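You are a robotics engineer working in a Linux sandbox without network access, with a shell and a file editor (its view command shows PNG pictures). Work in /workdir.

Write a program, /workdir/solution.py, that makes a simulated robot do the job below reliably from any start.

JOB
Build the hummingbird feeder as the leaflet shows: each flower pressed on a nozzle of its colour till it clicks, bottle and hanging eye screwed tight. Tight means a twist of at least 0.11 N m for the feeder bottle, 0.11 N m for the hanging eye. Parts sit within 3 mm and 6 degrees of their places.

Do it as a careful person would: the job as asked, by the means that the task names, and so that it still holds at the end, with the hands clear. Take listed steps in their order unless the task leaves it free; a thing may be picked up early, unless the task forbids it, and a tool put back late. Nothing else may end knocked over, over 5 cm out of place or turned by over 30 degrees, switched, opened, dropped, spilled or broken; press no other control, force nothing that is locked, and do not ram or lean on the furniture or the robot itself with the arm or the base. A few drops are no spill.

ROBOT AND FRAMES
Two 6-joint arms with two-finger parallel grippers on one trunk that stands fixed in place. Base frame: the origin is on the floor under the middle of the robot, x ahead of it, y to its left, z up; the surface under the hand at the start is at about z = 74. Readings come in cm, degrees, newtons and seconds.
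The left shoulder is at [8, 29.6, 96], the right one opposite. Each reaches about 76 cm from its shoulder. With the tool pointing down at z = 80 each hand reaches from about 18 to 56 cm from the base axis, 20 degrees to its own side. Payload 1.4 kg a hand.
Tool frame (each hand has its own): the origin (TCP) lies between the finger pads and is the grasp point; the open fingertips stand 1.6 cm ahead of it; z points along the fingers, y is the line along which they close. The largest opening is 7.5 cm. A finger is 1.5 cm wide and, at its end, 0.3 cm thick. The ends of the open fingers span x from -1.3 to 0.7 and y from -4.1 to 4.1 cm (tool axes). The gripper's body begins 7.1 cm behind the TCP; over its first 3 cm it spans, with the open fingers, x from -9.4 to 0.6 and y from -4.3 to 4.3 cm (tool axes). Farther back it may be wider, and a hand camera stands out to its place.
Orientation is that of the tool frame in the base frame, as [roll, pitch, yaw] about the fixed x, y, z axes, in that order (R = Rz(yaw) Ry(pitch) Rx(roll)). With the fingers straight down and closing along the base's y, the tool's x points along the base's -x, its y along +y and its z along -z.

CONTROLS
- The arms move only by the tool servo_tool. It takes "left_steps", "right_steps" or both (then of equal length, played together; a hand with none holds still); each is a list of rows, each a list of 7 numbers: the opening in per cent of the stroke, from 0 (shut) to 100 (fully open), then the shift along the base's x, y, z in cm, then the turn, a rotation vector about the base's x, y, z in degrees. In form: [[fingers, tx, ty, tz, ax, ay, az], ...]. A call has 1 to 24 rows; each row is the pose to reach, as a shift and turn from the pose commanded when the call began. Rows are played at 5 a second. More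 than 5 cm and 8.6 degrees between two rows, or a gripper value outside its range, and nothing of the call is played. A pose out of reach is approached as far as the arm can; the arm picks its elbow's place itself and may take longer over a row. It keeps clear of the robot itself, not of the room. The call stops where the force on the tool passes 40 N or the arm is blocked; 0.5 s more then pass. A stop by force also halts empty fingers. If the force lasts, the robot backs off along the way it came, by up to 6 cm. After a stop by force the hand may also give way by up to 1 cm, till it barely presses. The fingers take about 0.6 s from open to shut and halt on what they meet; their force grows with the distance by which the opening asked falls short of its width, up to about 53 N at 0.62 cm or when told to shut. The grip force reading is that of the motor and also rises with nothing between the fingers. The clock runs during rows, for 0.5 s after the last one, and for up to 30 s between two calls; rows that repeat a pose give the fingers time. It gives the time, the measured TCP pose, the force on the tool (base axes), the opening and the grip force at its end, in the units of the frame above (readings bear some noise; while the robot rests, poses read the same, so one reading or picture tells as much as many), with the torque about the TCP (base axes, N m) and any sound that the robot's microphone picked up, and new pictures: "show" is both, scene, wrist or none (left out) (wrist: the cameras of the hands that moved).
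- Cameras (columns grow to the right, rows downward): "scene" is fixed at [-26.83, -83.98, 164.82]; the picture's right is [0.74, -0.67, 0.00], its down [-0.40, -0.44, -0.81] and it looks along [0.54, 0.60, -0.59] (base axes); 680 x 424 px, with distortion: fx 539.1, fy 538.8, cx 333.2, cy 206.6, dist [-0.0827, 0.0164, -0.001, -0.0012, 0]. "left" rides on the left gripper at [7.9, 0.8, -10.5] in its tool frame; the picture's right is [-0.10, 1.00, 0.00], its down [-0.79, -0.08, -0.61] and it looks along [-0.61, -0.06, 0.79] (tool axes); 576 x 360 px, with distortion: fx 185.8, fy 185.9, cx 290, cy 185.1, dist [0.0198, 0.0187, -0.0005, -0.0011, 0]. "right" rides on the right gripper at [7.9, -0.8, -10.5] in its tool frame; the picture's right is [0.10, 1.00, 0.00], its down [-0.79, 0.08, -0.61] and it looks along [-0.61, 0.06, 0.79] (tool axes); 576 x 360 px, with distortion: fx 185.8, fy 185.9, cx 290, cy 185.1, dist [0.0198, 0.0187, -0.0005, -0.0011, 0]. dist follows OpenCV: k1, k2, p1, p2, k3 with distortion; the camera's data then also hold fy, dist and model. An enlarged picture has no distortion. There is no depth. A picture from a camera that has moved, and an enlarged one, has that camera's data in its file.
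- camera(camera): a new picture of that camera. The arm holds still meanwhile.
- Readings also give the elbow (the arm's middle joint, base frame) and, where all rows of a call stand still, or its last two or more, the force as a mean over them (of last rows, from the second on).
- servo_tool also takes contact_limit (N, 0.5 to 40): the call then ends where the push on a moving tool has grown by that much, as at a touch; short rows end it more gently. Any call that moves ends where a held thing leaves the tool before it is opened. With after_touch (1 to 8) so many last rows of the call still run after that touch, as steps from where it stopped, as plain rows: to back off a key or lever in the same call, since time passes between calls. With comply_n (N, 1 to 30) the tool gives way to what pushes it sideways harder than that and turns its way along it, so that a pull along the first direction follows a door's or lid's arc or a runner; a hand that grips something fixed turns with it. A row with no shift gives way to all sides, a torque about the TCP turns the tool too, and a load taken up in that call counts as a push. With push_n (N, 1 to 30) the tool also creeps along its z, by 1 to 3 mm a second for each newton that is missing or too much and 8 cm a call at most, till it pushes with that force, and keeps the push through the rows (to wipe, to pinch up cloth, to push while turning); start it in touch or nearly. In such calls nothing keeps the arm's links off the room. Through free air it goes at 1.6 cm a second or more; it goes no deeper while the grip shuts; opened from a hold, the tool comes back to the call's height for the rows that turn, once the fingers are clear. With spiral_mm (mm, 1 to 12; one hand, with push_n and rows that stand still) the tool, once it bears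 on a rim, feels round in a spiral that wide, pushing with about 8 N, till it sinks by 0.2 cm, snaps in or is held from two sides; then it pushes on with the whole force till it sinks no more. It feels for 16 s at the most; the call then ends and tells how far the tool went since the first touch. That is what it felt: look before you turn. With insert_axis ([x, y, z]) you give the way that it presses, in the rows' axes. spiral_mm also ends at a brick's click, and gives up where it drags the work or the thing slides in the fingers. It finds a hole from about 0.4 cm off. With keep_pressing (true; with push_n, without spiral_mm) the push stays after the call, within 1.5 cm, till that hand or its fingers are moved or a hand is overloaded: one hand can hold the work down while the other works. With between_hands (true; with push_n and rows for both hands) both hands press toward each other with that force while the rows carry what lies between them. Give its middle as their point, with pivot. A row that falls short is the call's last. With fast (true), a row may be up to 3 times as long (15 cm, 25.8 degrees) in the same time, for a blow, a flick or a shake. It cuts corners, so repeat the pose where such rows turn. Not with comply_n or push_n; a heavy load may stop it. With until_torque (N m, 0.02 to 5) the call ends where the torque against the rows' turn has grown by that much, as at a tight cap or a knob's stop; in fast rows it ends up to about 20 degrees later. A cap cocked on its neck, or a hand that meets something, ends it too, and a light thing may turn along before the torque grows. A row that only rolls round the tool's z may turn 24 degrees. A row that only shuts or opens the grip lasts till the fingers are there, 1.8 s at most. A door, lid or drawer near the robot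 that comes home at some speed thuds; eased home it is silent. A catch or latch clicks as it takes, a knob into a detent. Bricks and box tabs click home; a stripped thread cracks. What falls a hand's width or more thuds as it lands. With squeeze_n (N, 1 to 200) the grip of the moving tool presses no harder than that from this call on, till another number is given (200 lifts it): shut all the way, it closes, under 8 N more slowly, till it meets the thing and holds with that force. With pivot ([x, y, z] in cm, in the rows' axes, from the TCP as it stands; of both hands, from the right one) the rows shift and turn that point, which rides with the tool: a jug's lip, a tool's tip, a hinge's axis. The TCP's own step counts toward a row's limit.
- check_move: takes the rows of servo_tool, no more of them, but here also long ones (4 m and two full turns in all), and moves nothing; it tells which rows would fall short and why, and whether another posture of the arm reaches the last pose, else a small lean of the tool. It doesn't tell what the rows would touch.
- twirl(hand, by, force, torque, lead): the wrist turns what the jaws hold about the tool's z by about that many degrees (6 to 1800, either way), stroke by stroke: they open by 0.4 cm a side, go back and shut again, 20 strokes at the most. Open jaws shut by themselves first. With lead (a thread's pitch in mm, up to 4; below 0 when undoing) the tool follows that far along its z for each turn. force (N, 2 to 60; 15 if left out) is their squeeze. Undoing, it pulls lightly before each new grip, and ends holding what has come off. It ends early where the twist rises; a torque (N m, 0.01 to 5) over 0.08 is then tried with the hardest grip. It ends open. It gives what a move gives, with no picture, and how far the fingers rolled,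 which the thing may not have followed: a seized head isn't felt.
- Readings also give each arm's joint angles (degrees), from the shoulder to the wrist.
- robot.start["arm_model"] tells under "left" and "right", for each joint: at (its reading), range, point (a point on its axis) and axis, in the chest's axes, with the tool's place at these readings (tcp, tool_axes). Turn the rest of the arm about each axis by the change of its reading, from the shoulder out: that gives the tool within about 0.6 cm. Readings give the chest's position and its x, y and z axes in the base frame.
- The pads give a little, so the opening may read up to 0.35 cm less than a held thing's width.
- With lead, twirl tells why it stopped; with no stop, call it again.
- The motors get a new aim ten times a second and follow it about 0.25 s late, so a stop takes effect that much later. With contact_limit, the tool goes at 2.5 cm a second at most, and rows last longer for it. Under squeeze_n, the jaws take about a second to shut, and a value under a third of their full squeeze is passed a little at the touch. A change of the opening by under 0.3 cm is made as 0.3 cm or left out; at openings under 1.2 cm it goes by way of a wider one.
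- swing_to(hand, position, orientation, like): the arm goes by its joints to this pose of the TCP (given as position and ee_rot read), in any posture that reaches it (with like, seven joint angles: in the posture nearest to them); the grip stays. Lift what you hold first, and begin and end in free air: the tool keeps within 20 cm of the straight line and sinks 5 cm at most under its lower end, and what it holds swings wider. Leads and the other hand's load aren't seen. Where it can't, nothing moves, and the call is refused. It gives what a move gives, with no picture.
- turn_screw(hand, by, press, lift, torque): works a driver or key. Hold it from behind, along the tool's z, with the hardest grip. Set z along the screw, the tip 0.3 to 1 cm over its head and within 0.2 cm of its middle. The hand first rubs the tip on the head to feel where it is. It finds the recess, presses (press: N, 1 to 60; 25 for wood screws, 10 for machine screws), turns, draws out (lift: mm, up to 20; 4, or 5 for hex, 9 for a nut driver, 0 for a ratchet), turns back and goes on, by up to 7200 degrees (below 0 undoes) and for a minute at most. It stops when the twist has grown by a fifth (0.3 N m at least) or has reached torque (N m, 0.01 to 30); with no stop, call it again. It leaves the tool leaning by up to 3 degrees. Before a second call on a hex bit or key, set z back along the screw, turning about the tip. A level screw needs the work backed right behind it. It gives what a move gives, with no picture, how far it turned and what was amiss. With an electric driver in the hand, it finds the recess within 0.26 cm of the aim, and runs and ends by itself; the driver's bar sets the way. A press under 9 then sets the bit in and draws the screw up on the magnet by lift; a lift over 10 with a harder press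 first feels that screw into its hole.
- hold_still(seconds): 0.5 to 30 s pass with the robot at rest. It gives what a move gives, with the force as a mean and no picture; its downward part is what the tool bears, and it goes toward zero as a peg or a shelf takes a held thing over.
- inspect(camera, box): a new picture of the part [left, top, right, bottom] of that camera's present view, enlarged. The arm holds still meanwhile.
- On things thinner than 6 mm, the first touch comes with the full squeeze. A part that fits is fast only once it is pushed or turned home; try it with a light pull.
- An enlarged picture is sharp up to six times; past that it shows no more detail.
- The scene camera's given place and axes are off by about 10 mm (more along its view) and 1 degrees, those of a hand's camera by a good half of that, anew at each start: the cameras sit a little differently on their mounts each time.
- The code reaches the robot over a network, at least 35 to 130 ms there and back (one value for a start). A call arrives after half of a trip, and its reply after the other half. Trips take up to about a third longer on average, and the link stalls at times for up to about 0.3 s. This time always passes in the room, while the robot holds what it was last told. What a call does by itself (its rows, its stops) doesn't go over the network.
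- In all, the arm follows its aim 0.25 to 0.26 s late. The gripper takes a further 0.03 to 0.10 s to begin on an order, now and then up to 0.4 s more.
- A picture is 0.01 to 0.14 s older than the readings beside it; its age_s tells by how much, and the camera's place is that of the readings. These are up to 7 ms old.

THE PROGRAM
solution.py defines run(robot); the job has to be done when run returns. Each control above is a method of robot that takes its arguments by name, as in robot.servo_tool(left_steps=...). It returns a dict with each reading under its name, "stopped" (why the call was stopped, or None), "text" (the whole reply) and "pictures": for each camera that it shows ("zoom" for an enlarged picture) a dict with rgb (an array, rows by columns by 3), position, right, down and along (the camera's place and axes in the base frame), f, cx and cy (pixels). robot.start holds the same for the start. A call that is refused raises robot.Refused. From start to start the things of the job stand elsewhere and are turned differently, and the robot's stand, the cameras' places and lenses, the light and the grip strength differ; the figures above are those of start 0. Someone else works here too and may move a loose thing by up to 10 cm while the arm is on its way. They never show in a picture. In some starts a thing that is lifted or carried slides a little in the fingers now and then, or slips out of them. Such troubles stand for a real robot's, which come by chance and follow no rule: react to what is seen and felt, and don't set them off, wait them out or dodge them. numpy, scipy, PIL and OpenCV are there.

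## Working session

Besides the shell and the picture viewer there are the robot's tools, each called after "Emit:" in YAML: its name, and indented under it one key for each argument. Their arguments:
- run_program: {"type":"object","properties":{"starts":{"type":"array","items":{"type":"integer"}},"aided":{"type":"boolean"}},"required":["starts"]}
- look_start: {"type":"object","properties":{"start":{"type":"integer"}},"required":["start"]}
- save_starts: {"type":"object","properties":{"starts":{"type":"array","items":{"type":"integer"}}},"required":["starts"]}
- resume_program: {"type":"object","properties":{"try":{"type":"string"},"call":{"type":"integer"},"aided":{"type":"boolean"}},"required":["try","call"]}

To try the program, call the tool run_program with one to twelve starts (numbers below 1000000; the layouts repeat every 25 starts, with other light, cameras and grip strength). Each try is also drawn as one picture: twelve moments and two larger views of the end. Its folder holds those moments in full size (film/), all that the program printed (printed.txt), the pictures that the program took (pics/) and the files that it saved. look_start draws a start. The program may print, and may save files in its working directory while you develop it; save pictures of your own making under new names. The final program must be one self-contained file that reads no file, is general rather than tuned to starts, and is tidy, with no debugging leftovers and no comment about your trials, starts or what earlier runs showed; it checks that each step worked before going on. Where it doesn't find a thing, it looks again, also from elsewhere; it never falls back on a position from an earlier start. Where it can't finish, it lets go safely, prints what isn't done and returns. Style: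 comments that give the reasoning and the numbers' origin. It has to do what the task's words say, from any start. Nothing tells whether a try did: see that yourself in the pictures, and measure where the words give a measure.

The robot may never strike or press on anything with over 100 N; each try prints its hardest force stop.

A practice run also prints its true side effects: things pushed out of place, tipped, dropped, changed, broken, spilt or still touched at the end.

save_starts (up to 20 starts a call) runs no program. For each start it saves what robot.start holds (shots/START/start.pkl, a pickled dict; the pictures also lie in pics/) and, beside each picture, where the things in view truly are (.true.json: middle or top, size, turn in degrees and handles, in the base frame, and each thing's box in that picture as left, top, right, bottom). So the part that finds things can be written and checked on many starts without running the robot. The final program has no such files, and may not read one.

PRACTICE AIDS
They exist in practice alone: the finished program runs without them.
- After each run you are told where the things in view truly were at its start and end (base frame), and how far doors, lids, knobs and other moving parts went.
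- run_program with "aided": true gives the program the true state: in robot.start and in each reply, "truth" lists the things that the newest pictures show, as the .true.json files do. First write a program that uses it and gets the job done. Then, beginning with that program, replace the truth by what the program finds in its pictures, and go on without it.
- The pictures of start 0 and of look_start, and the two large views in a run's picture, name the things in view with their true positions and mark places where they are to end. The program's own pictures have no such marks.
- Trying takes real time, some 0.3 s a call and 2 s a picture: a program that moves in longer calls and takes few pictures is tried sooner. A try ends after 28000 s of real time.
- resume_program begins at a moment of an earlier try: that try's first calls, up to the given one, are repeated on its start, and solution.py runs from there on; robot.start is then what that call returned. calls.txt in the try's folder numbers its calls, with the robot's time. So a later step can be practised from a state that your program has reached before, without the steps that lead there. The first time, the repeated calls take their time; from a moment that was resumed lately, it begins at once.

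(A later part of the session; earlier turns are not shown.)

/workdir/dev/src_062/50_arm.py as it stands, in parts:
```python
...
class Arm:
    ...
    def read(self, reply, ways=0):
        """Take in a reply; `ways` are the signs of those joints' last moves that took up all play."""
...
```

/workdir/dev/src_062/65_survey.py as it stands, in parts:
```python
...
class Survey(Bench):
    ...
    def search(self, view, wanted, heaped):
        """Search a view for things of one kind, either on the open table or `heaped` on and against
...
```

```bash
cd /workdir; f=runs/063_start547/log.txt; n=$(grep -n "STEP hanging" $f | cut -d: -f1); sed -n "$n,1190p" $f | grep -v "^ *\[[0-9]*\] *\(inspect\|camera\)" | grep "chk\|align\|touch\|thud\|shove\|height\|carry\|close_on\|hanging eye:" | cut -c1-230; echo; sed -n 1150,1186p $f | cut -c1-200
```

```text
  [510] close_on right hanging eye slant-142 tilt38 at[ 65 -19  76] gap 4.06
  [513] carry right  q[ 11  29 120  -1  -2  -7] tilt32 slid[-0.03 -0.06  0.29  2.7   1.51 -0.58]
  [530] close_on right hanging eye slant67 tilt38 at[ 46 -20  76] gap 2.49
  [534] carry right  q[ 40 -27 142   8   6   4] tilt58 slid[ 0.22  0.02 -0.   -1.98 -8.98  1.25]
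  [542] align right    off[0.05 0.06 0.47] err[ 0.15  0.49 -0.27] tilt10
  [544] chk hanging eye off[-0.08 -0.   -0.22] hand[28.38 -7.19 95.6 ] err[ 0.02  0.52 -0.35] tilt10
  [548] chk hanging eye off[ 0.18  0.03 -0.14] hand[29.64 -8.01 95.68] err[ 0.44  0.76 -0.27] tilt9
  [549] shove right False way[1.44 0.92 0.  ]
  [549] touch_on right    True off[-0.02  0.06 -0.13] F[1.6, 1.5, 0.4] err[ 0.26  0.57 -0.35] tilt9
   [551] servo_tool None {'heard': 'thud'}
   [551] r n3 at[28.46 -7.46 95.89] off[-0.06  0.05 -0.01] F[2.1, 1.8, 1.6] T[-0.08, 0.04, 0.05] g3.67  thud
hanging eye: the hanging eye is not on the feeder

      fit[547] right hanging eye n55 q0.48 s0.4 d[ 0.01  0.    0.01 -0.02  0.06  0.05] sd[0.05 0.06 0.04] -> [0.05 0.06 0.03]
      fit[548] scene basin n195 q0.85 s1.5 d[ 0.04 -0.01  0.08  0.12  0.14 -0.  ] sd[0.16 0.33 0.2 ] -> [0.02 0.12 0.08]
      fit[548] scene hood n169 q0.85 s2.1 d[0.05 0.13 0.14 0.16 0.2  0.  ] sd[0.07 0.3  0.16] -> [0.04 0.24 0.13]
      fit[548] scene bottle n105 q0.77 s1.3 d[ 0.03 -0.23 -0.08 -0.07  0.02  0.  ] sd[0.06 0.3  0.17] -> [0.04 0.27 0.16]
      fit[548] scene ant cup n151 q0.79 s1.4 d[ 0.01  0.12  0.11  0.06  0.03 -0.  ] sd[0.06 0.3  0.15] -> [0.04 0.26 0.13]
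      fit[548] scene hanging eye n57 q0.38 s0.4 d[ 0.   -0.02  0.01 -0.13  0.13 -0.15] sd[0.08 0.3  0.14] -> [0.05 0.3  0.13]
  [548] chk hanging eye off[ 0.18  0.03 -0.14] hand[29.64 -8.01 95.68] err[ 0.44  0.76 -0.27] tilt9
   [549] r n11 at[28.51 -7.45 95.68] off[ 0.17 -0.09 -0.04] F[1.6, 1.5, 0.4] T[-0.04, -0.02, 0.03] g2.48  
  [549] shove right False way[1.44 0.92 0.  ]
  [549] touch_on right    True off[-0.02  0.06 -0.13] F[1.6, 1.5, 0.4] err[ 0.26  0.57 -0.35] tilt9
   [550] r n2 at[28.49 -7.44 95.73] off[-0.06  0.08 -0.17] F[0.7, 1.9, 1.3] T[-0.04, -0.01, -0.01] g2.48  
   [551] servo_tool None {'heard': 'thud'}
   [551] r n3 at[28.46 -7.46 95.89] off[-0.06  0.05 -0.01] F[2.1, 1.8, 1.6] T[-0.08, 0.04, 0.05] g3.67  thud
   [552] r n5 at[27.25 -8.85 98.76] off[-0.08  0.03 -0.6 ] F[0.0, 1.6, -2.1] T[0.07, -0.01, -0.08] g3.67  
      fit[553] right hood n82 q0.99 s0.8 d[-0.14  0.17 -0.08 -0.05 -0.   -0.02] sd[0.47 0.47 0.12] -> [0.03 0.05 0.04]
      fit[553] right bottle n0 q0.00 s0.0 d[0. 0. 0. 0. 0. 0.] sd[0.07 0.09 0.07] -> 0
      fit[553] right ant cup n164 q0.84 s0.8 d[ 0.03 -0.01 -0.03 -0.03  0.16 -0.  ] sd[0.07 0.09 0.06] -> [0.04 0.05 0.02]
      fit[553] right hanging eye n66 q0.10 s0.1 d[ 0.   -0.   -0.   -0.03 -0.04 -0.  ] sd[0.09 0.1  0.11] -> [0.08 0.09 0.09]
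      fit[554] scene basin n243 q0.69 s1.4 d[ 0.19 -0.02 -0.06  0.04 -0.09  0.01] sd[0.14 0.32 0.2 ] -> [0.02 0.12 0.08]
      fit[554] scene hood n168 q0.85 s0.7 d[-0.02  0.16  0.06 -0.01  0.04 -0.  ] sd[0.07 0.3  0.16] -> [0.04 0.23 0.12]
      fit[554] scene bottle n100 q0.81 s1.2 d[ 0.05 -0.22 -0.09 -0.05 -0.01  0.  ] sd[0.06 0.3  0.17] -> [0.04 0.26 0.16]
      fit[554] scene ant cup n170 q0.85 s0.3 d[-0.02  0.05  0.03 -0.04 -0.01  0.  ] sd[0.06 0.3  0.15] -> [0.04 0.25 0.12]
      fit[554] scene hanging eye n76 q0.15 s1.1 d[-0.03 -0.04  0.09  0.1  -0.13 -0.88] sd[0.09 0.3  0.17] -> [0.06 0.3  0.14]
      fit[555] right hanging eye n168 q0.11 s0.2 d[-0.01  0.01  0.01  0.01  0.08  0.01] sd[0.08 0.1  0.11] -> [0.06 0.08 0.02]
      fit[556] scene hanging eye n152 q0.10 s2.0 d[-0.07 -0.07  0.15  0.07 -0.05 -1.41] sd[0.08 0.3  0.17] -> [0.05 0.29 0.13]
      fit[557] right hood n82 q0.99 s0.6 d[-0.03 -0.01 -0.01 -0.   -0.01  0.01] sd[0.06 0.07 0.05] -> [0.03 0.04 0.03]
      fit[557] right bottle n0 q0.00 s0.0 d[0. 0. 0. 0. 0. 0.] sd[0.06 0.07 0.06] -> 0
      fit[557] right ant cup n164 q0.85 s0.7 d[ 0.   -0.01 -0.02 -0.01  0.07 -0.  ] sd[0.05 0.06 0.05] -> [0.04 0.05 0.02]
      fit[557] right hanging eye n52 q0.38 s3.0 d[-0.16  0.06 -2.32 -0.23 -0.25 -0.88] sd[0.22 0.22 0.81] -> [0.12 0.16 0.07]
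      fit[558] scene basin n196 q0.89 s0.3 d[ 0.01 -0.01 -0.02  0.03  0.05  0.  ] sd[0.06 0.3  0.2 ] -> [0.02 0.11 0.08]
      fit[558] scene hood n168 q0.85 s0.7 d[-0.03  0.13  0.05  0.01  0.04 -0.  ] sd[0.06 0.3  0.16] -> [0.04 0.23 0.12]
      fit[558] scene bottle n103 q0.83 s1.2 d[ 0.05 -0.23 -0.1  -0.05 -0.    0.  ] sd[0.06 0.3  0.17] -> [0.04 0.26 0.16]
      fit[558] scene ant cup n169 q0.88 s0.4 d[-0.02  0.11  0.05 -0.03 -0.   -0.  ] sd[0.06 0.3  0.15] -> [0.04 0.25 0.13]
      fit[558] scene hanging eye n67 q0.26 s2.6 d[-0.3  -0.01 -1.69 -0.32  1.67  9.24] sd[0.22 0.36 0.82] -> [0.07 0.36 0.17]
      fit[559] right hanging eye n136 q0.15 s3.1 d[-0.15  0.18 -2.26 -0.75  1.02 -4.47] sd[0.22 0.22 0.81] -> [0.08 0.11 0.03]
      fit[560] scene hanging eye n138 q0.15 s2.4 d[-0.28 -0.02 -1.48  2.11  2.63  2.07] sd[0.22 0.36 0.82] -> [0.06 0.35 0.16]
hanging eye: the hanging eye is not on the feeder
```

```bash
cd /workdir; f=runs/063_start539/log.txt; sed -n 1335,1385p $f | cut -c1-220
```

```text
  [630] regrip right hanging eye
   [631] r n3 at[30.91 -8.54 97.55] off[-0.11  0.25 -0.12] F[0.1, 0.4, -0.6] T[-0.02, 0.01, -0.02] g4.78  
   [632] r n12 at[30.68 -8.06 97.49] off[ 0.16 -0.02 -0.31] F[1.9, 0.4, 2.1] T[-0.01, 0.07, -0.09] g4.78 {'fast': True} 
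      fit[633] right hood n101 q0.84 s1.9 d[ 0.38 -0.61  0.08 -0.08 -0.    0.  ] sd[0.38 0.39 0.13] -> [0.02 0.03 0.09]
      fit[633] right basin n93 q0.90 s0.5 d[ 0.03  0.03  0.01  0.07 -0.08  0.01] sd[0.1  0.1  0.14] -> [0.02 0.02 0.11]
      fit[633] right ant cup n95 q0.67 s1.2 d[ 0.06 -0.05  0.06  0.13  0.1   0.01] sd[0.06 0.07 0.1 ] -> [0.02 0.03 0.07]
      fit[633] right bottle n0 q0.00 s0.0 d[0. 0. 0. 0. 0. 0.] sd[0.05 0.06 0.11] -> 0
      fit[633] right hanging eye n44 q0.92 s1.3 d[ 0.05  0.06  0.03 -0.09  0.21 -0.64] sd[0.06 0.07 0.17] -> [0.03 0.06 0.1 ]
   [634] r n5 at[ 30.71  -8.68 100.6 ] off[-0.24  0.04 -0.68] F[-0.7, 0.2, -2.7] T[0.09, 0.02, -0.05] g4.78  
   [635] r n2 at[ 31.31  -9.05 100.37] off[-0.27  0.1   0.33] F[-3.6, -1.2, -0.1] T[0.02, 0.01, -0.03] g4.37  
      fit[636] right hanging eye n118 q0.85 s1.4 d[-0.04  0.11 -0.06  0.37 -0.05  0.66] sd[0.11 0.11 0.14] -> [0.02 0.05 0.09]
   [637] r n8 at[ 31.35  -9.16 100.07] off[ 0.29 -0.33  0.52] F[0.9, -0.4, 1.7] T[-0.04, -0.01, 0.05] g4.37  
   [638] r n8 at[ 31.34  -9.16 100.18] off[ 0.31 -0.37  0.57] F[0.4, -0.7, 1.1] T[-0.07, 0.0, 0.08] g4.37  
   [639] r n8 at[ 31.28  -9.04 100.18] off[ 0.27 -0.26  0.56] F[0.0, 0.3, 0.9] T[-0.09, -0.02, 0.08] g4.37  
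   [640] r n8 at[31.17 -8.94 97.33] off[ 0.2  -0.13  0.51] F[-2.1, -2.2, -0.4] T[0.0, -0.04, 0.0] g4.37  
   [641] r n3 at[31.15 -8.94 97.11] off[ 0.18 -0.13  0.3 ] F[-0.9, -0.1, -0.8] T[0.0, -0.1, 0.03] g0.74 {'squeeze_n': 40} 
  [641] close_on right hanging eye slant-0 tilt0 at[31 -9 97] gap 0.74
  [641] shove right False way[-0.66  0.97  0.  ]
   [642] r n5 at[31.   -8.87 96.9 ] off[ 1.11 -0.89  3.41] F[1.3, 0.4, 17.8] T[-0.09, 0.0, 0.09] g0.74  
   [643] r n10 at[31.42 -8.67 96.93] off[-0.22 -0.78  4.07] F[-2.4, -2.0, 18.6] T[-0.03, 0.02, 0.38] g0.74  
   [644] r n12 at[31.47 -9.1  96.97] off[-0.74 -0.41  3.42] F[2.7, 1.0, 17.9] T[0.04, 0.11, 0.27] g0.74  
   [645] servo_tool stopped in row 11 (right hand): the force on the tool passed its limit at 40 N (the readings are from after the stop); the commanded pose is now the measured one {}
   [646] r n2 at[31.16 -9.1  97.04] off[ 0.02 -0.    0.03] F[-1.0, -0.9, -0.7] T[0.07, 0.0, -0.02] g0.74  
   [647] r n3 at[31.15 -9.15 97.04] off[ 0.01 -0.05  0.03] F[-2.2, -1.0, -1.8] T[0.01, 0.02, -0.08] g1.94  
hanging eye: the right hand was stopped: stopped in row 11 (right hand): the force on the tool passed its limit at 40 N (the readings are from after the stop); the commanded pose is now the measured one
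  [647] recover 
   [648] r n2 at[31.15 -9.15 97.04] off[0.01 0.03 0.  ] F[-1.1, -0.8, -1.7] T[0.03, 0.01, 0.0] g1.94  
   [649] r n3 at[31.19 -9.17 97.08] off[0.04 0.01 0.04] F[-2.0, -1.3, -1.8] T[0.01, -0.01, -0.06] g3.14  
   [650] r n4 at[31.11 -9.21 99.98] off[ 0.04 -0.05 -0.86] F[0.5, -0.6, -2.1] T[0.05, 0.01, -0.04] g3.14  
      fit[651] right hood n105 q0.88 s0.6 d[-0.   -0.24  0.11 -0.05 -0.06 -0.  ] sd[0.5  0.5  0.31] -> [0.05 0.03 0.14]
      fit[651] right basin n124 q0.72 s0.6 d[-0.05 -0.06 -0.03 -0.16  0.14 -0.01] sd[0.17 0.14 0.19] -> [0.03 0.03 0.12]
      fit[651] right ant cup n81 q0.75 s1.4 d[-0.13  0.01  0.07  0.   -0.37 -0.05] sd[0.09 0.07 0.13] -> [0.05 0.02 0.1 ]
      fit[651] right bottle n0 q0.00 s0.0 d[0. 0. 0. 0. 0. 0.] sd[0.06 0.05 0.13] -> 0
      fit[651] right hanging eye n44 q0.90 s0.7 d[ 0.01 -0.04 -0.02  0.16 -0.02 -0.46] sd[0.08 0.07 0.19] -> [0.07 0.02 0.12]
      fit[651] right dish n72 q0.75 s0.1 d[-0.01  0.01  0.02 -0.03 -0.03 -0.  ] sd[10.02 10.01  0.29] -> [0.26 0.29 0.26]
  [651] regrip right hanging eye
   [652] r n2 at[ 31.03  -9.11 100.44] off[ 0.17 -0.14 -0.5 ] F[2.2, -0.6, -1.4] T[-0.01, 0.02, 0.03] g4.44  
      fit[653] right hanging eye n150 q0.81 s1.5 d[ 0.09  0.05 -0.09  0.25 -0.26  0.09] sd[0.1  0.08 0.13] -> [0.05 0.01 0.08]
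   [654] r n7 at[ 31.31  -8.94 100.08] off[ 0.37 -0.23  0.48] F[-1.5, -2.1, 1.3] T[-0.07, 0.0, 0.06] g4.44  
   [655] r n8 at[ 31.08  -8.92 100.48] off[ 0.21 -0.23  0.81] F[-0.5, -1.2, 1.4] T[-0.05, -0.01, 0.04] g4.44  
   [656] r n8 at[31.   -8.91 97.51] off[ 0.17 -0.16  0.68] F[0.2, 0.5, 2.1] T[-0.05, -0.02, 0.01] g4.44  
   [657] r n3 at[31.01 -8.91 97.28] off[ 0.18 -0.15  0.45] F[-0.6, 0.0, 2.0] T[0.05, -0.01, 0.02] g0.77 {'squeeze_n': 40} 
  [657] close_on right hanging eye slant-0 tilt0 at[31 -9 97] gap 0.77
  [657] shove right False way[-0.69  1.03  0.  ]
   [658] r n6 at[31.12 -8.95 97.13] off[-0.82  0.22  4.41] F[1.8, -0.6, 23.0] T[-0.03, -0.01, 0.04] g0.77  
   [659] r n13 at[30.91 -9.09 97.06] off[-0.36  1.45  3.59] F[1.0, 0.8, 18.2] T[0.05, 0.07, 0.3] g0.77  
   [660] r n6 at[30.98 -9.07 97.08] off[0.85 1.76 3.64] F[1.5, -0.3, 17.8] T[0.05, -0.13, 0.26] g0.77  
   [661] r n3 at[30.81 -8.99 97.21] off[ 0.25  0.22 -0.07] F[1.4, -0.5, -1.8] T[0.14, 0.01, -0.03] g0.77  
   [662] r n3 at[30.62 -9.17 97.29] off[0.06 0.03 0.01] F[1.1, 0.3, 0.1] T[0.07, 0.02, -0.02] g1.97  
  [662] stroke right hanging eye bottle  push20 [0.3, 0.26] z97.29 1099/1169
  [662] tighten right hanging eye bottle twist 0.210
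```

```bash
cd /workdir; f=runs/063_start547/log.txt; n=$(grep -n "STEP hanging" $f | cut -d: -f1); sed -n "$n,1150p" $f | grep -v "fit.* \(basin\|hood\|bottle\|ant cup\|dish\)" | cut -c1-170 | tail -52
```

```text
   [504] r n25 at[ 61.88 -19.66  84.1 ] off[-0.36  0.22  0.4 ] F[-7.4, -0.2, -0.8] T[-0.09, 0.05, 0.01] g5.65  
      fit[505] right hanging eye n80 q0.86 s0.9 d[ 0.1  -0.02  0.08 -0.22  0.07  0.07] sd[0.14 0.15 0.14] -> [0.1  0.05 0.09]
   [506] r n3 at[ 63.68 -18.98  78.97] off[-0.13 -0.52  0.42] F[-8.9, -0.9, 1.5] T[-0.05, 0.03, 0.01] g5.65  
      fit[507] right hanging eye n192 q0.73 s2.2 d[ 0.21  0.02 -0.16 -0.22 -0.22  0.23] sd[0.12 0.1  0.11] -> [0.06 0.03 0.04]
   [508] r n8 at[ 63.81 -19.01  79.  ] off[-0.11 -0.29  0.51] F[-8.0, -0.7, 0.6] T[0.02, 0.02, 0.02] g5.65  
   [509] r n8 at[ 64.93 -18.54  75.83] off[ 0.06 -0.28  0.59] F[-8.0, -1.6, 1.0] T[-0.03, 0.05, 0.04] g5.65  
   [510] r n3 at[ 64.97 -18.51  75.79] off[ 0.09 -0.25  0.56] F[-6.0, -0.4, 0.9] T[0.04, 0.04, 0.0] g4.06 {'squeeze_n': 40} 
  [510] close_on right hanging eye slant-142 tilt38 at[ 65 -19  76] gap 4.06
   [511] r n5 at[ 63.87 -19.14  78.74] off[ 0.22  0.38 -0.63] F[7.5, 1.5, -0.8] T[-0.01, -0.04, 0.01] g4.06  
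      fit[512] right hanging eye n182 q0.60 s2.0 d[ 0.23  0.03 -0.22 -2.89  0.4  -1.23] sd[0.17 0.11 0.18] -> [0.07 0.03 0.02]
   route [4.5 2.  2.  0. ] 0.0 (14, [[64, -19, 79], [58, -20, 81], [51, -20, 79]])
   [513] r n15 at[ 45.39 -21.1   78.15] off[-0.05 -0.17 -0.36] F[5.8, 0.2, -2.0] T[0.01, 0.05, 0.06] g4.06  
  [513] carry right  q[ 11  29 120  -1  -2  -7] tilt32 slid[-0.03 -0.06  0.29  2.7   1.51 -0.58]
      fit[514] right hanging eye n192 q0.70 s1.0 d[ 0.06  0.02 -0.01  0.92 -0.73  1.41] sd[0.17 0.06 0.16] -> [0.06 0.02 0.03]
   [516] r n6 at[ 45.24 -21.1   77.24] off[ 0.4  -0.07  0.69] F[0.3, -0.1, 2.5] T[-0.02, 0.06, 0.04] g4.06  
   [517] r n7 at[ 45.16 -21.06  75.98] off[ 0.36 -0.01  0.84] F[0.3, -0.7, 4.2] T[-0.06, 0.09, 0.02] g4.06  
   [518] r n2 at[ 45.12 -21.04  75.98] off[ 0.17 -0.07 -0.35] F[2.9, 0.9, -2.4] T[0.07, -0.08, 0.03] g4.06  
   [519] r n3 at[ 45.16 -21.02  76.01] off[ 0.21 -0.06 -0.32] F[0.2, 0.0, -0.1] T[-0.01, -0.02, -0.02] g5.26  
   [520] r n5 at[ 44.35 -21.08  79.24] off[ 0.32 -0.02 -0.26] F[4.3, 0.8, -1.7] T[0.01, -0.06, 0.07] g5.26  
      fit[521] right hanging eye n197 q0.75 s3.1 d[-0.11 -0.04 -0.17 -0.27 -5.7  -0.42] sd[0.41 0.36 0.13] -> [0.07 0.01 0.05]
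  [521] set_down right   
  [521] pick right hanging eye slant67 tilt38 at[ 46 -20  76] 
   route [4.5 2.  2.  0. ] 0.1 (15, [[45, -21, 79], [45, -21, 80], [45, -22, 82]])
   [523] r n28 at[ 45.86 -22.89  84.15] off[-0.05  0.23  0.25] F[-5.7, 1.5, 0.8] T[-0.06, -0.08, 0.01] g3.96  
      fit[524] right hanging eye n81 q0.91 s0.8 d[ 0.09 -0.07 -0.01 -0.15 -0.01 -0.15] sd[0.16 0.14 0.13] -> [0.03 0.03 0.12]
   [525] r n3 at[ 45.93 -21.28  79.37] off[ 0.47 -0.37  0.68] F[1.3, -0.7, 2.3] T[-0.07, 0.04, 0.09] g3.96  
      fit[526] right hanging eye n246 q0.62 s2.2 d[ 0.12 -0.09 -0.18  0.49 -0.2   0.15] sd[0.1  0.1  0.13] -> [0.01 0.01 0.06]
   [527] r n8 at[ 45.71 -21.34  79.15] off[ 0.28 -0.39  0.53] F[0.0, -0.8, 1.8] T[-0.08, 0.03, 0.02] g3.96  
   [528] r n8 at[ 45.88 -21.31  79.27] off[ 0.43 -0.36  0.61] F[-0.7, -0.8, 1.5] T[-0.06, -0.01, 0.03] g3.96  
   [529] r n8 at[ 45.71 -20.18  76.04] off[ 0.4  -0.34  0.58] F[0.7, -0.9, 1.5] T[-0.08, 0.02, 0.06] g3.96  
   [530] r n3 at[ 45.65 -20.11  75.95] off[ 0.33 -0.26  0.49] F[-1.3, 0.2, 1.5] T[-0.08, 0.02, 0.08] g2.49 {'squeeze_n': 40} 
  [530] close_on right hanging eye slant67 tilt38 at[ 46 -20  76] gap 2.49
   [531] r n6 at[ 45.82 -21.13  79.36] off[-0.49  0.43 -0.74] F[-1.6, 1.6, -0.6] T[-0.04, -0.03, -0.05] g2.49  
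      fit[532] right hanging eye n170 q0.50 s3.2 d[ 0.02  0.18  0.15 -8.97 -1.3  -2.24] sd[0.08 0.18 0.19] -> [0.01 0.01 0.07]
   route [4.5 2.  2.  0. ] 0.2 (27, [[46, -20, 80], [43, -16, 85], [40, -12, 90], [36, -9, 94], [33, -8, 98], [30, -7, 98]])
   [534] r n28 at[28.58 -7.27 97.5 ] off[ 0.16 -0.12 -0.03] F[3.2, 0.8, 1.4] T[-0.02, 0.09, 0.05] g2.49  
  [534] carry right  q[ 40 -27 142   8   6   4] tilt58 slid[ 0.22  0.02 -0.   -1.98 -8.98  1.25]
      fit[535] right hanging eye n126 q0.42 s0.3 d[ 0.02  0.02  0.01  0.5  -0.1   0.31] sd[0.12 0.14 0.15] -> [0.05 0.06 0.02]
      fit[536] right hanging eye n59 q0.54 s0.5 d[0.02 0.01 0.02 0.01 0.02 0.19] sd[0.07 0.08 0.04] -> [0.06 0.07 0.03]
      fit[537] scene hanging eye n57 q0.38 s0.7 d[ 0.03 -0.   -0.01 -0.44  0.42 -0.42] sd[0.09 0.31 0.14] -> [0.05 0.3  0.13]
   [538] r n7 at[28.44 -7.15 96.06] off[ 0.16 -0.04  0.27] F[-0.1, -1.5, 1.9] T[-0.01, 0.01, 0.06] g2.48  
   [539] r n8 at[28.43 -7.16 96.28] off[ 0.1  -0.1   0.31] F[0.0, -0.9, 1.9] T[-0.03, 0.03, 0.06] g2.48  
      fit[540] right hanging eye n136 q0.46 s0.7 d[-0.   -0.01  0.    0.39 -0.51  0.04] sd[0.06 0.07 0.05] -> [0.04 0.05 0.01]
      fit[541] right hanging eye n59 q0.48 s0.4 d[ 0.01  0.    0.01 -0.    0.05  0.05] sd[0.05 0.06 0.04] -> [0.05 0.06 0.02]
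      fit[542] scene hanging eye n59 q0.32 s0.6 d[ 0.01 -0.01 -0.03 -0.22  0.22 -0.21] sd[0.07 0.3  0.14] -> [0.05 0.3  0.13]
  [542] align right    off[0.05 0.06 0.47] err[ 0.15  0.49 -0.27] tilt10
   [543] r n7 at[28.41 -7.16 95.64] off[-0.07  0.11  0.26] F[-1.6, -0.3, -0.3] T[0.0, -0.05, 0.02] g2.48  
   [544] r n12 at[28.38 -7.19 95.6 ] off[0.71 0.81 1.82] F[0.7, 0.6, 3.1] T[0.0, 0.04, 0.07] g2.48  
  [544] chk hanging eye off[-0.08 -0.   -0.22] hand[28.38 -7.19 95.6 ] err[ 0.02  0.52 -0.35] tilt10
   [545] r n9 at[29.02 -7.55 95.66] off[0.16 1.15 1.59] F[-5.3, -0.8, 1.7] T[0.06, -0.02, -0.01] g2.48  
   [546] r n6 at[29.51 -7.88 95.75] off[0.34 1.06 1.68] F[-2.6, 0.8, 2.5] T[0.11, -0.03, -0.02] g2.48  
      fit[547] right hanging eye n55 q0.48 s0.4 d[ 0.01  0.    0.01 -0.02  0.06  0.05] sd[0.05 0.06 0.04] -> [0.05 0.06 0.03]
```

```bash
cd /workdir; grep -n "def see_held" -B1 -A32 src/*.py | cut -d- -f3- | cut -c1-130; grep -n "def measure" -A48 src/60_bench.py | cut -c1-130 | head -120
```

```text
src/70_handling.py:221:    def see_held(self, arm, share=1.0):
        """Measure how the thing sits in the fingers, allowing for more and more of a slide."""
        for share in (share, 2.5, 5):
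            arm.held.unsettle(SLIDE * share)
            if self.look(arm.camera, arm.held):
                return
        raise Trouble(f'the {arm.held.name} does not sit in the {arm.side} hand as it did')

    def close_on(self, arm, grasp):
        """Bring the open fingers round a thing from just above it, and shut them."""
        thing = grasp.thing
        arm.descend(grasp.T)
        if length(arm.place - grasp.T[:3, 3]) > 0.6:
            raise Trouble(f'the fingers met something beside the {thing.name}')
        arm.grip(0, squeeze_n=SQUEEZE)
        if arm.gap < EMPTY_GAP:
            thing.lose()
        if abs(arm.gap - grasp.width + 0.1) > 0.45:
            raise Trouble(f'the fingers closed to {arm.gap} cm on the {thing.name}')
        # Closing centres the thing between the pads, and may rock one that lies.
        held, upright = inverse(arm.pose()) @ thing.pose(), abs(thing.pose()[2, 2]) > 0.8
        held[1, 3] -= apply(held, grasp.point)[1]
        thing.put(arm, held, [.05, .06, .05, .5, .5, 3] if upright else [.1, .06, .1, 4, 2, 4])
        arm.held, arm.width = thing, grasp.width

    def hover(self, arm, grasp):
        """Wait with open fingers just above a grasp, and correct it by what the hand's camera shows."""
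        self.travel(arm, backed_off(grasp.T, grasp.rise))
        for _ in range(3):
            self.see(arm, grasp.thing)
            hover = backed_off(grasp.T, grasp.rise)
            miss = length(arm.place - hover[:3, 3])
            if miss > 2.5 or min(leeway(arm.joints(T)) for T in (grasp.T, hover)) < -1:
80:    def measure(self, view, thing, shaded=False):
81-        """Learn from a thing's outline in a view; false if it is not there."""
82-        effect, fit = self.match(view, thing)
83-        shaded = shaded or thing.parent in self.arms or (fit.count > 120 and len(self.family(thing)) > 1)
84-        if fit.quality < (FAINT if shaded else CLEAR) or fit.surprise > 5.5:
85-            return False
86-        self.beliefs.learn(effect, fit)
87-        return True
88-
89:    def measure_all(self, view, things):
90-        """Measure those things that the view takes in, large ones first; returns those seen."""
91-        things = [t for t in things
92-                  if t.known and t.tracked and view.shows(view.pixels(t.middle), -3 * view.scale(t.middle))]
93-        things.sort(key=lambda t: -t.part.radius * view.scale(t.middle))
94-        seen = [thing for thing in things if self.measure(view, thing)]
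95-        if self.cover in things and self.cover.parent is self.basin and self.turn_cover(view):
96-            self.measure(view, self.cover)
97-        return seen
98-
99-    def colour_fits(self, view, rise=0.0):
100-        """How well the colours of nozzles and flowers fit, for each of COVER_TURNS from the believed turn."""
101-        riders, points, colours = [flower for flower in self.flowers if flower.parent is self.cover], [], []
102-        for k in range(6):
103-            place, colour = nozzle_place(k) + rise * UP, (YELLOW, WHITE)[k % 2]
104-            taken = any(length((flower.local()[:3, 3] - place)[:2]) < 2 for flower in riders)
105-            points += [place + circle(radius, 2.0 * taken, 8) for radius in (0.8, 1.35)] + [place[None] @ rz(30).T]
106-            colours += [colour] * 8 + [colour if taken else RED] * 8 + [RED]
107-        points = np.vstack([apply(self.cover.pose() @ pose(R=rz(turn)), np.vstack(points)) for turn in COVER_TURNS])
108-        view.T = view.camera.pose()
109-        pixels = view.pixels(points).reshape(len(COVER_TURNS), -1, 2)
110-        before = cast(self.bodies(view.camera, [self.cover, *riders]), view.place, unit(points - view.place))[0]
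111-        free = view.shows(pixels) & (before > length(points - view.place)).reshape(len(COVER_TURNS), -1)
112-        if free.mean() < 0.45:
113-            return np.zeros(len(COVER_TURNS))
114-        seen, expected = sample(view.tints, pixels)[..., :2], TINT[colours, :2]
115-        return np.array([contrasts(tints[ok]) @ contrasts(expected[ok]) for tints, ok in zip(seen, free)])
116-
117-    def turn_cover(self, view):
118-        """Set the cover's believed turn by the colours of its nozzles and flowers; true if it was wrong.
119-
120-        The outline alone fits every 60 degrees, with yellow and white exchanged. What a hand
121-        hides is known well enough only for its own camera.
122-        """
123-        if any(arm is not view.camera.parent and length(arm.place - self.cover.place) < 15 for arm in self.arms):
124-            return False
125-        fits, riders = self.colour_fits(view), [flower for flower in self.flowers if flower.parent is self.cover]
126-        wrong = fits.max() > max(0.6, fits.reshape(3, -1)[:, [-1, 0, 1]].max() + 0.12)
127-        if wrong:
128-            turned = self.cover.local() @ pose(R=rz(COVER_TURNS[fits.argmax()]))
129-            self.cover.put(self.basin, turned, [.08, .08, .05, .3, .3, 4])
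130-        if wrong or (fits.max() > 0.6 and not self.nozzles_told):
131-            self.nozzles_told = not riders or self.match_flowers(view, riders)
132-        return wrong
133-
134-    def match_flowers(self, view, riders):
135-        """The colours repeat every 120 degrees. Believe the turn at which the flowers' outlines fit; false if none."""
136-        turns, shares = [self.cover.T @ pose(R=rz(turn)) for turn in (0, 120, 240)], []
137-        for T in turns:
```

```bash
cd /workdir; cat dev/pp; dev/pp 3 560 063_start547:526,532,535,540,541,542
```

```text
#!/usr/bin/env python3
# raw pictures: pp cols width run:call,call ... -> pics/a.png
import sys,glob
from PIL import Image,ImageDraw
cols,w=int(sys.argv[1]),int(sys.argv[2]); ims=[]
for a in sys.argv[3:]:
    run,ns=a.split(':')
    calls=[int(l.split()[0]) for l in open(f'/workdir/runs/{run}/calls.txt') if l.split()[-1] in('inspect','camera')]
    fs=[f for f in sorted(glob.glob(f'/workdir/runs/{run}/pics/*.png'),key=lambda f:int(f.split('/')[-1].split('_')[0])) if '/000_' not in f]
    for n in ns.split(','):
        n=int(n); n=calls[n] if n<0 else n
        im=Image.open(fs[calls.index(n)-len(calls)]).convert('RGB'); im=im.resize((w,w*5//8),Image.LANCZOS); ImageDraw.Draw(im).text((3,3),f'{run} {n}',fill=(255,255,0)); ims.append(im)
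h=w*5//8; W=Image.new('RGB',(w*cols,h*((len(ims)+cols-1)//cols)))
for i,im in enumerate(ims): W.paste(im,(w*(i%cols),h*(i//cols)))
W.save('/workdir/pics/a.png')
```

View /workdir/pics/a.png

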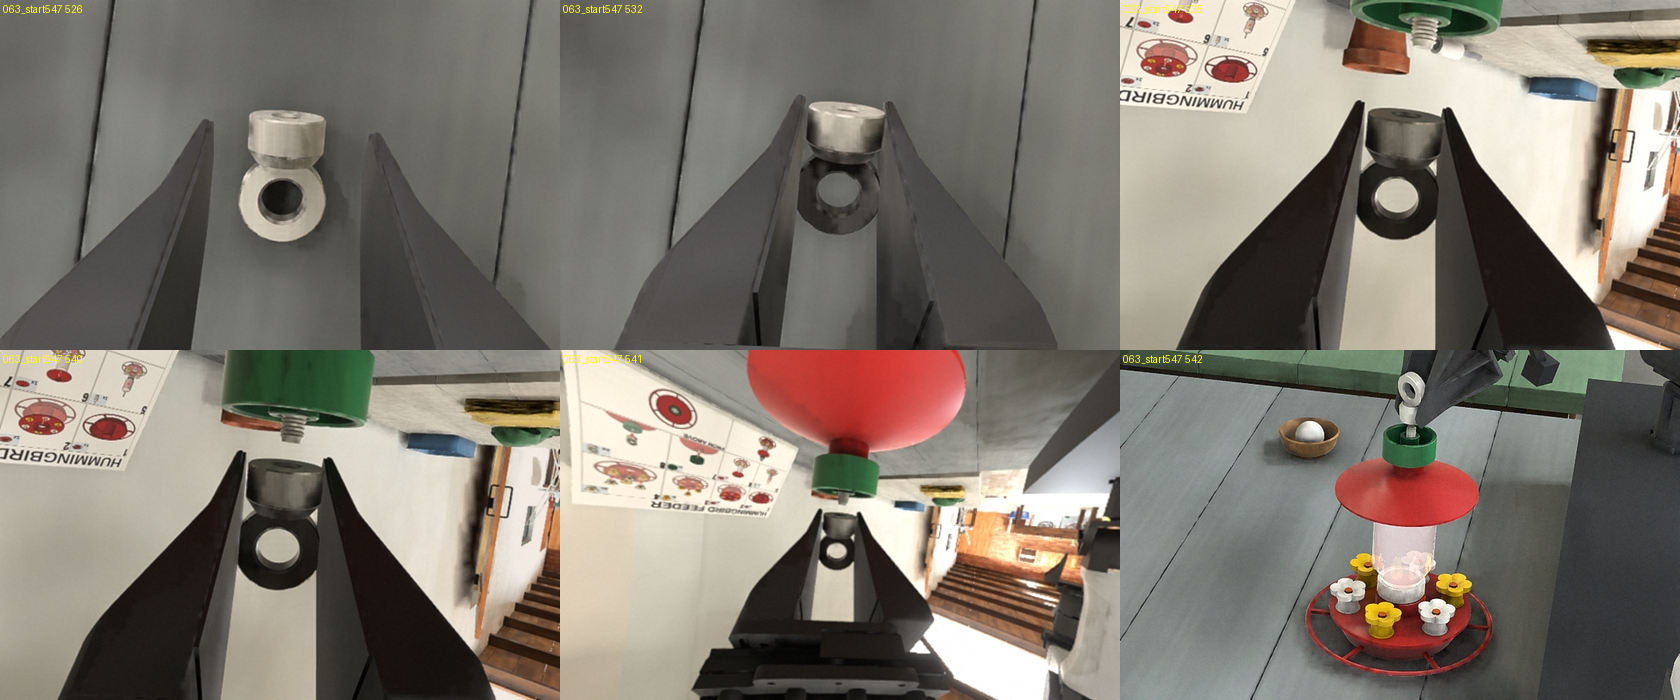

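```bash
cd /workdir; python3 - <<'E'
import re,glob,numpy as np
for d in sorted(glob.glob('runs/06[23]_*')+glob.glob('runs/059_*')):
    L=open(d+'/log.txt').read().split('STEP hanging')[1].split('touch_on')[0].split('\n')
    k=max(i for i,l in enumerate(L) if 'close_on' in l)
    q=[re.search(r'n(\d+) q([0-9.]+)',l).group(2) for l in L[k:] if 'fit[' in l and 'scene' not in l and 'hanging eye' in l]
    al=[l for l in L if ' align ' in l][-1]; ca=[l for l in L if ' carry ' in l][-1]
    print(d[5:8],d[-3:],re.search(r'slant\S+ tilt\d+',L[k]).group(0),L[k].split()[-1],' '.join(q[:6]),al[al.index('err'):],ca[ca.index('slid'):].split()[-3:])
E
```

```text
059 512 slant77 tilt30 2.45 0.63 0.62 0.73 0.65 0.70 0.65 err[-0.07  0.2  -0.11] tilt1 ['1.36', '0.28', '1.22]']
059 513 slant-63 tilt44 2.29 0.65 0.75 0.77 0.67 0.78 0.67 err[-0.   -0.08 -0.1 ] tilt1 ['1.4', '1.88', '0.68]']
059 514 slant67 tilt38 2.45 0.59 0.63 0.54 0.66 0.51 0.74 err[ 0.06  0.26 -0.14] tilt1 ['0.15', '-0.34', '0.09]']
059 515 slant-58 tilt48 2.3 0.65 0.77 0.84 0.73 0.87 0.78 err[ 0.09 -0.12 -0.21] tilt1 ['-0.83', '1.37', '-0.46]']
059 516 slant-58 tilt48 2.24 0.77 0.57 0.68 0.62 0.76 0.68 err[ 0.11 -0.   -0.4 ] tilt1 ['0.46', '-0.12', '0.47]']
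059 517 slant-52 tilt47 2.28 0.68 0.76 0.75 0.72 0.82 0.79 err[-0.11  0.08 -0.16] tilt0 ['9.09', '-5.65', '-6.13]']
059 518 slant-58 tilt49 2.24 0.70 0.66 0.76 0.64 0.83 0.88 err[-0.04  0.2  -0.12] tilt1 ['0.19', '0.15', '-0.34]']
059 519 slant-59 tilt48 2.28 0.70 0.70 0.65 0.58 0.71 0.67 err[ 0.03  0.14 -0.25] tilt1 ['0.45', '0.88', '-1.69]']
059 520 slant69 tilt38 2.45 0.58 0.64 0.44 0.66 0.45 0.64 err[ 0.08  0.   -0.13] tilt0 ['0.4', '0.26', '-0.41]']
059 521 slant-59 tilt48 2.29 0.66 0.72 0.82 0.76 0.86 0.76 err[-0.   -0.14 -0.22] tilt1 ['-0.42', '0.03', '0.64]']
059 522 slant-66 tilt38 2.28 0.54 0.53 0.64 0.60 0.63 0.60 err[-0.    0.3  -0.19] tilt4 ['8.14', '-0.97', '0.46]']
059 523 slant67 tilt38 2.46 0.60 0.70 0.56 0.67 0.56 0.55 err[ 0.17  0.01 -0.13] tilt1 ['-1.69', '0.57', '1.99]']
062 512 slant77 tilt30 2.45 0.68 0.64 0.65 0.67 0.68 0.68 err[ 0.03  0.23 -0.08] tilt1 ['0.42', '-0.51', '1.87]']
062 514 slant67 tilt38 2.48 0.66 0.66 0.49 0.66 0.50 0.47 err[ 0.07  0.3  -0.11] tilt1 ['1.2', '1.12', '-0.29]']
062 519 slant-58 tilt49 2.31 0.76 0.72 0.72 0.72 0.73 0.71 err[-0.07  0.23 -0.16] tilt1 ['0.45', '-0.1', ']']
062 522 slant-66 tilt38 2.26 0.62 0.70 0.79 0.69 0.86 0.75 err[-0.    0.13 -0.18] tilt1 ['1.25', '-1.03', '-0.95]']
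062 523 slant68 tilt38 2.46 0.57 0.65 0.59 0.66 0.60 0.70 err[-0.45 -0.4  -0.9 ] tilt1 ['1.12', '0.21', '-1.18]']
062 537 slant77 tilt30 2.31 0.56 0.67 0.63 0.64 0.66 0.63 err[0.11 0.24 0.  ] tilt1 ['-2.51', '-1.08', '0.66]']
063 536 slant-57 tilt49 2.3 0.58 0.71 0.67 0.65 0.70 0.69 err[ 0.07 -0.1  -0.12] tilt1 ['0.', '-0.', '-0.37]']
063 537 slant77 tilt31 2.44 0.59 0.67 0.60 0.66 0.64 0.73 err[ 0.03  0.3  -0.03] tilt1 ['-2.69', '-1.23', '-3.09]']
063 538 slant-62 tilt44 2.24 0.49 0.58 0.68 0.63 0.71 0.65 err[ 0.02  0.31 -0.19] tilt5 ['-0.82', '0.78', '-2.52]']
063 539 slant67 tilt39 2.47 0.73 0.66 0.61 0.69 0.62 0.60 err[ 0.05  0.24 -0.06] tilt1 ['3.7', '-0.54', '0.52]']
063 540 slant-57 tilt49 2.25 0.60 0.64 0.76 0.67 0.77 0.74 err[-0.15  0.22 -0.14] tilt1 ['2.61', '0.99', '-3.62]']
063 541 slant-59 tilt48 2.3 0.78 0.71 0.81 0.73 0.76 0.69 err[ 0.09 -0.18 -0.15] tilt1 ['0.86', '0.32', '-0.61]']
063 542 slant-58 tilt49 2.29 0.74 0.73 0.74 0.78 0.71 0.70 err[-0.07  0.16 -0.03] tilt1 ['0.28', '-0.21', '-0.27]']
063 543 slant-58 tilt49 2.27 0.75 0.60 0.71 0.67 0.77 0.70 err[ 0.05  0.12 -0.18] tilt1 ['-0.83', '0.01', '0.24]']
063 545 slant76 tilt30 2.45 0.62 0.69 0.61 0.62 0.65 0.54 err[ 0.05  0.32 -0.04] tilt1 ['-0.55', '0.1', '-0.66]']
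063 546 slant-59 tilt48 2.29 0.73 0.57 0.65 0.61 0.65 0.65 err[-0.13  0.08 -0.13] tilt0 ['-0.87', '0.17', '0.53]']
063 547 slant67 tilt38 2.49 0.50 0.42 0.54 0.46 0.48 0.48 err[ 0.15  0.49 -0.27] tilt10 ['-1.98', '-8.98', '1.25]']
063 548 slant69 tilt37 2.43 0.63 0.65 0.60 0.65 0.54 0.65 err[ 0.11  0.03 -0.12] tilt1 ['-0.2', '0.49', '-0.15]']
```

```bash
cd /workdir; cat dev/off2.py | cut -c1-200; sed -n 1,80p src/60_bench.py; grep -n "def look" -A22 src/60_bench.py | head -60; grep -n "^SLIDE" -B2 src/*.py
```

```text
import json,glob,pickle
exec(open('/workdir/solution.py').read())
from PIL import Image
def pic(run,n):
    calls=[int(l.split()[0]) for l in open(f'/workdir/runs/{run}/calls.txt') if l.split()[-1] in('inspect','camera')]
    fs=[f for f in sorted(glob.glob(f'/workdir/runs/{run}/pics/*.png'),key=lambda f:int(f.split('/')[-1].split('_')[0])) if '/000_' not in f]
    f=fs[calls.index(n)-len(calls)]; d=json.load(open(f[:-4]+'.json')); d['rgb']=np.array(Image.open(f).convert('RGB')); return d
def state(run,cp,n):
    job,_=load_job(f'/workdir/runs/{run}/cp_{cp}.pkl',None)
    lags=pickle.load(open(f'/workdir/runs/{run}/lags.pkl','rb')); shots=pickle.load(open(f'/workdir/runs/{run}/shots.pkl','rb'))
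    for a in job.arms:
        l=[k for k in lags if k[0]<=n and k[1]==a.side]
        if l: a.q=l[-1][2]
    return job,[s for s in shots if s['n']==n]


# ------------------------------------------------- looking and finding room

# About how many cm the hand moves for a degree of each joint.
JOINT_SWEEP = np.array([.8, .7, .55, .4, .3, .2])
# The leaflet stands at the far side of the table, no nearer than this, and leans back by 1 in 2.
LEAFLET_X = 70
# The room to keep on the way from table, platform, things and leaflet. Over the table it is more
# than the small parts are high, in case one has been moved unseen.
WAY_ROOM = np.array([4.5, 2, 2, 0])
# The share of an outline that must lie on edges. A part that is elsewhere gets a quarter at most; one
# that is there gets two thirds or more, but in the shadow of hand or hood only about a half.
CLEAR, FAINT = 0.55, 0.36
COVER_TURNS = np.arange(0, 360, 5)


class Bench:
    """The robot at its table: what it believes, how it looks, and how it gets about."""

    def __init__(self, robot):
        self.robot, self.beliefs = robot, Beliefs()
        self.left, self.right = self.arms = [Arm(robot, self.beliefs, side) for side in SIDE]
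        self.scene = Camera(self.beliefs, 'scene', None, picture_pose(robot.start['pictures']['scene']), 1.2, 1.0)
        self.lenses = {camera.name: View(robot.start['pictures'][camera.name], camera)
                       for camera in (self.scene, self.left.camera, self.right.camera)}
        parts = [BASIN, COVER, HOOD, BOTTLE, CUP, EYE] + [YELLOW_FLOWER] * 3 + [WHITE_FLOWER] * 3
        self.things = [Thing(self.beliefs, part) for part in parts]
        self.basin, self.cover, self.hood, self.bottle, self.cup, self.eye, *self.flowers = self.things
        self.dish = Thing(self.beliefs, DISH)
        self.things.append(self.dish)
        self.nozzles_told = False  # whether a picture has told the yellow nozzles from the white ones
        self.random = np.random.default_rng(0)

    def other(self, arm):
        return self.right if arm is self.left else self.left

    def family(self, thing):
        """A thing with all that it rests on and all that rests on those, the lowest one first."""
        root = [t for t in [thing] + thing.carriers() if isinstance(t, Thing)][-1]
        return [root] + [t for t in self.things if root in t.carriers()]

    def lens(self, camera):
        """The camera's plain view as it would be now, for working out what it would show."""
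        view = self.lenses[camera.name]
        view.T = camera.pose()
        return view

    def picture(self, camera, points=None):
        """A new picture, enlarged to the given points if there are any."""
        if points is None:
            return View(self.robot.camera(camera=camera.name)['pictures'][camera.name], camera)
        lens = self.lens(camera)
        pixels = np.clip(lens.pixels(points), 0, lens.size)
        # Beyond 6 times, or 32 pixels to the cm, there is no more detail than the shapes have.
        least = max(1 / 6, lens.scale(np.mean(points, 0)) / 32)
        half = lens.size / 2 * np.clip(((np.ptp(pixels, axis=0) + 12) / lens.size).max(), least, 1)
        middle = np.clip((pixels.min(0) + pixels.max(0)) / 2, half, lens.size - half)
        box = np.r_[middle - half, middle + half].astype(int).tolist()
        return View(self.robot.inspect(camera=camera.name, box=box)['pictures']['zoom'], camera)

    def bodies(self, camera, without=()):
        """All that may stand before or behind a thing in that camera's pictures."""
        bodies = [(thing.part.solids, thing.pose()) for thing in self.things if thing.known and thing not in without]
        for arm in self.arms:
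            bodies += arm.bodies(with_links=arm is not camera.parent)
        return bodies + [([PLATFORM], np.eye(4))]

    def match(self, view, thing, seen=None):
        """Fit a thing's outline in a view, within what is believed of both."""
        view.T = view.camera.pose()
        effect, doubt = self.beliefs.doubt(thing, view.camera, thing.about)
        # No single picture is trusted beyond 0.2 mm and a sixth of a pixel, or 0.3 % in depth.
        ray = thing.middle - view.place
        doubt[:3, :3] += np.eye(3) * (0.02 + 0.16 / view.scale(thing.middle)) ** 2 + np.outer(ray, ray) * 0.003 ** 2
        doubt[3:, 3:] += np.eye(3) * 0.2 ** 2
        others = self.bodies(view.camera, [thing])
        return effect, Fit(view, thing.part.solids, thing.about, thing.pose(), doubt, others, seen)

    def measure(self, view, thing, shaded=False):
144:    def look(self, camera, thing):
145-        """Measure a thing in a picture that is enlarged to it; false if it is not there."""
146-        view = self.picture(camera, apply(thing.pose(), thing.about + 1.15 * (thing.part.skin - thing.about)))
147-        return self.measure(view, thing, thing.part.colour in (WHITE, PINK) and camera is not self.scene)
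148-
149-    def find_fingers(self, arm):
150-        """Fit the hand's camera to the fingers that it sees; false, with nothing learnt, if they do not fit."""
151-        hand = Node(self.beliefs, arm, np.eye(4), np.zeros(6))
152-        before, qualities = (self.beliefs.x.copy(), self.beliefs.P.copy()), []
153-        for opening in (FULL_GAP, 2.5):
154-            arm.grip(opening)
155-            fingers = grid([-3, 1.5], [-opening / 2 - 2.5, opening / 2 + 2.5], [-2, 2])
156-            view = self.picture(arm.camera, apply(arm.pose(), fingers))
157-            effect, doubt = self.beliefs.doubt(hand, arm.camera, hand.about)
158-            doubt += np.diag([0.02] * 3 + [0.1] * 3) ** 2
159-            fit = Fit(view, finger_solids(arm.gap), hand.about, arm.pose(), doubt, [([PALM], arm.pose())])
160-            qualities.append(fit.quality)
161-            if fit.quality > CLEAR:
162-                self.beliefs.learn(effect, fit)
163-        # A fit that has only one of the two fingers right gets a little over a half.
164-        if min(qualities) > CLEAR and max(qualities) > 0.7:
165-            return True
166-        self.beliefs.x, self.beliefs.P = before
src/70_handling.py-21-LYING_TOPS = {BOTTLE: 5.62, CUP: 4.46, YELLOW_FLOWER: 3.0, WHITE_FLOWER: 3.0}
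src/70_handling.py-22-# How far a held thing may shift and turn in the fingers on one way.
src/70_handling.py:23:SLIDE = np.array([.15, .05, .15, 1.5, 2.5, 1.5])
```

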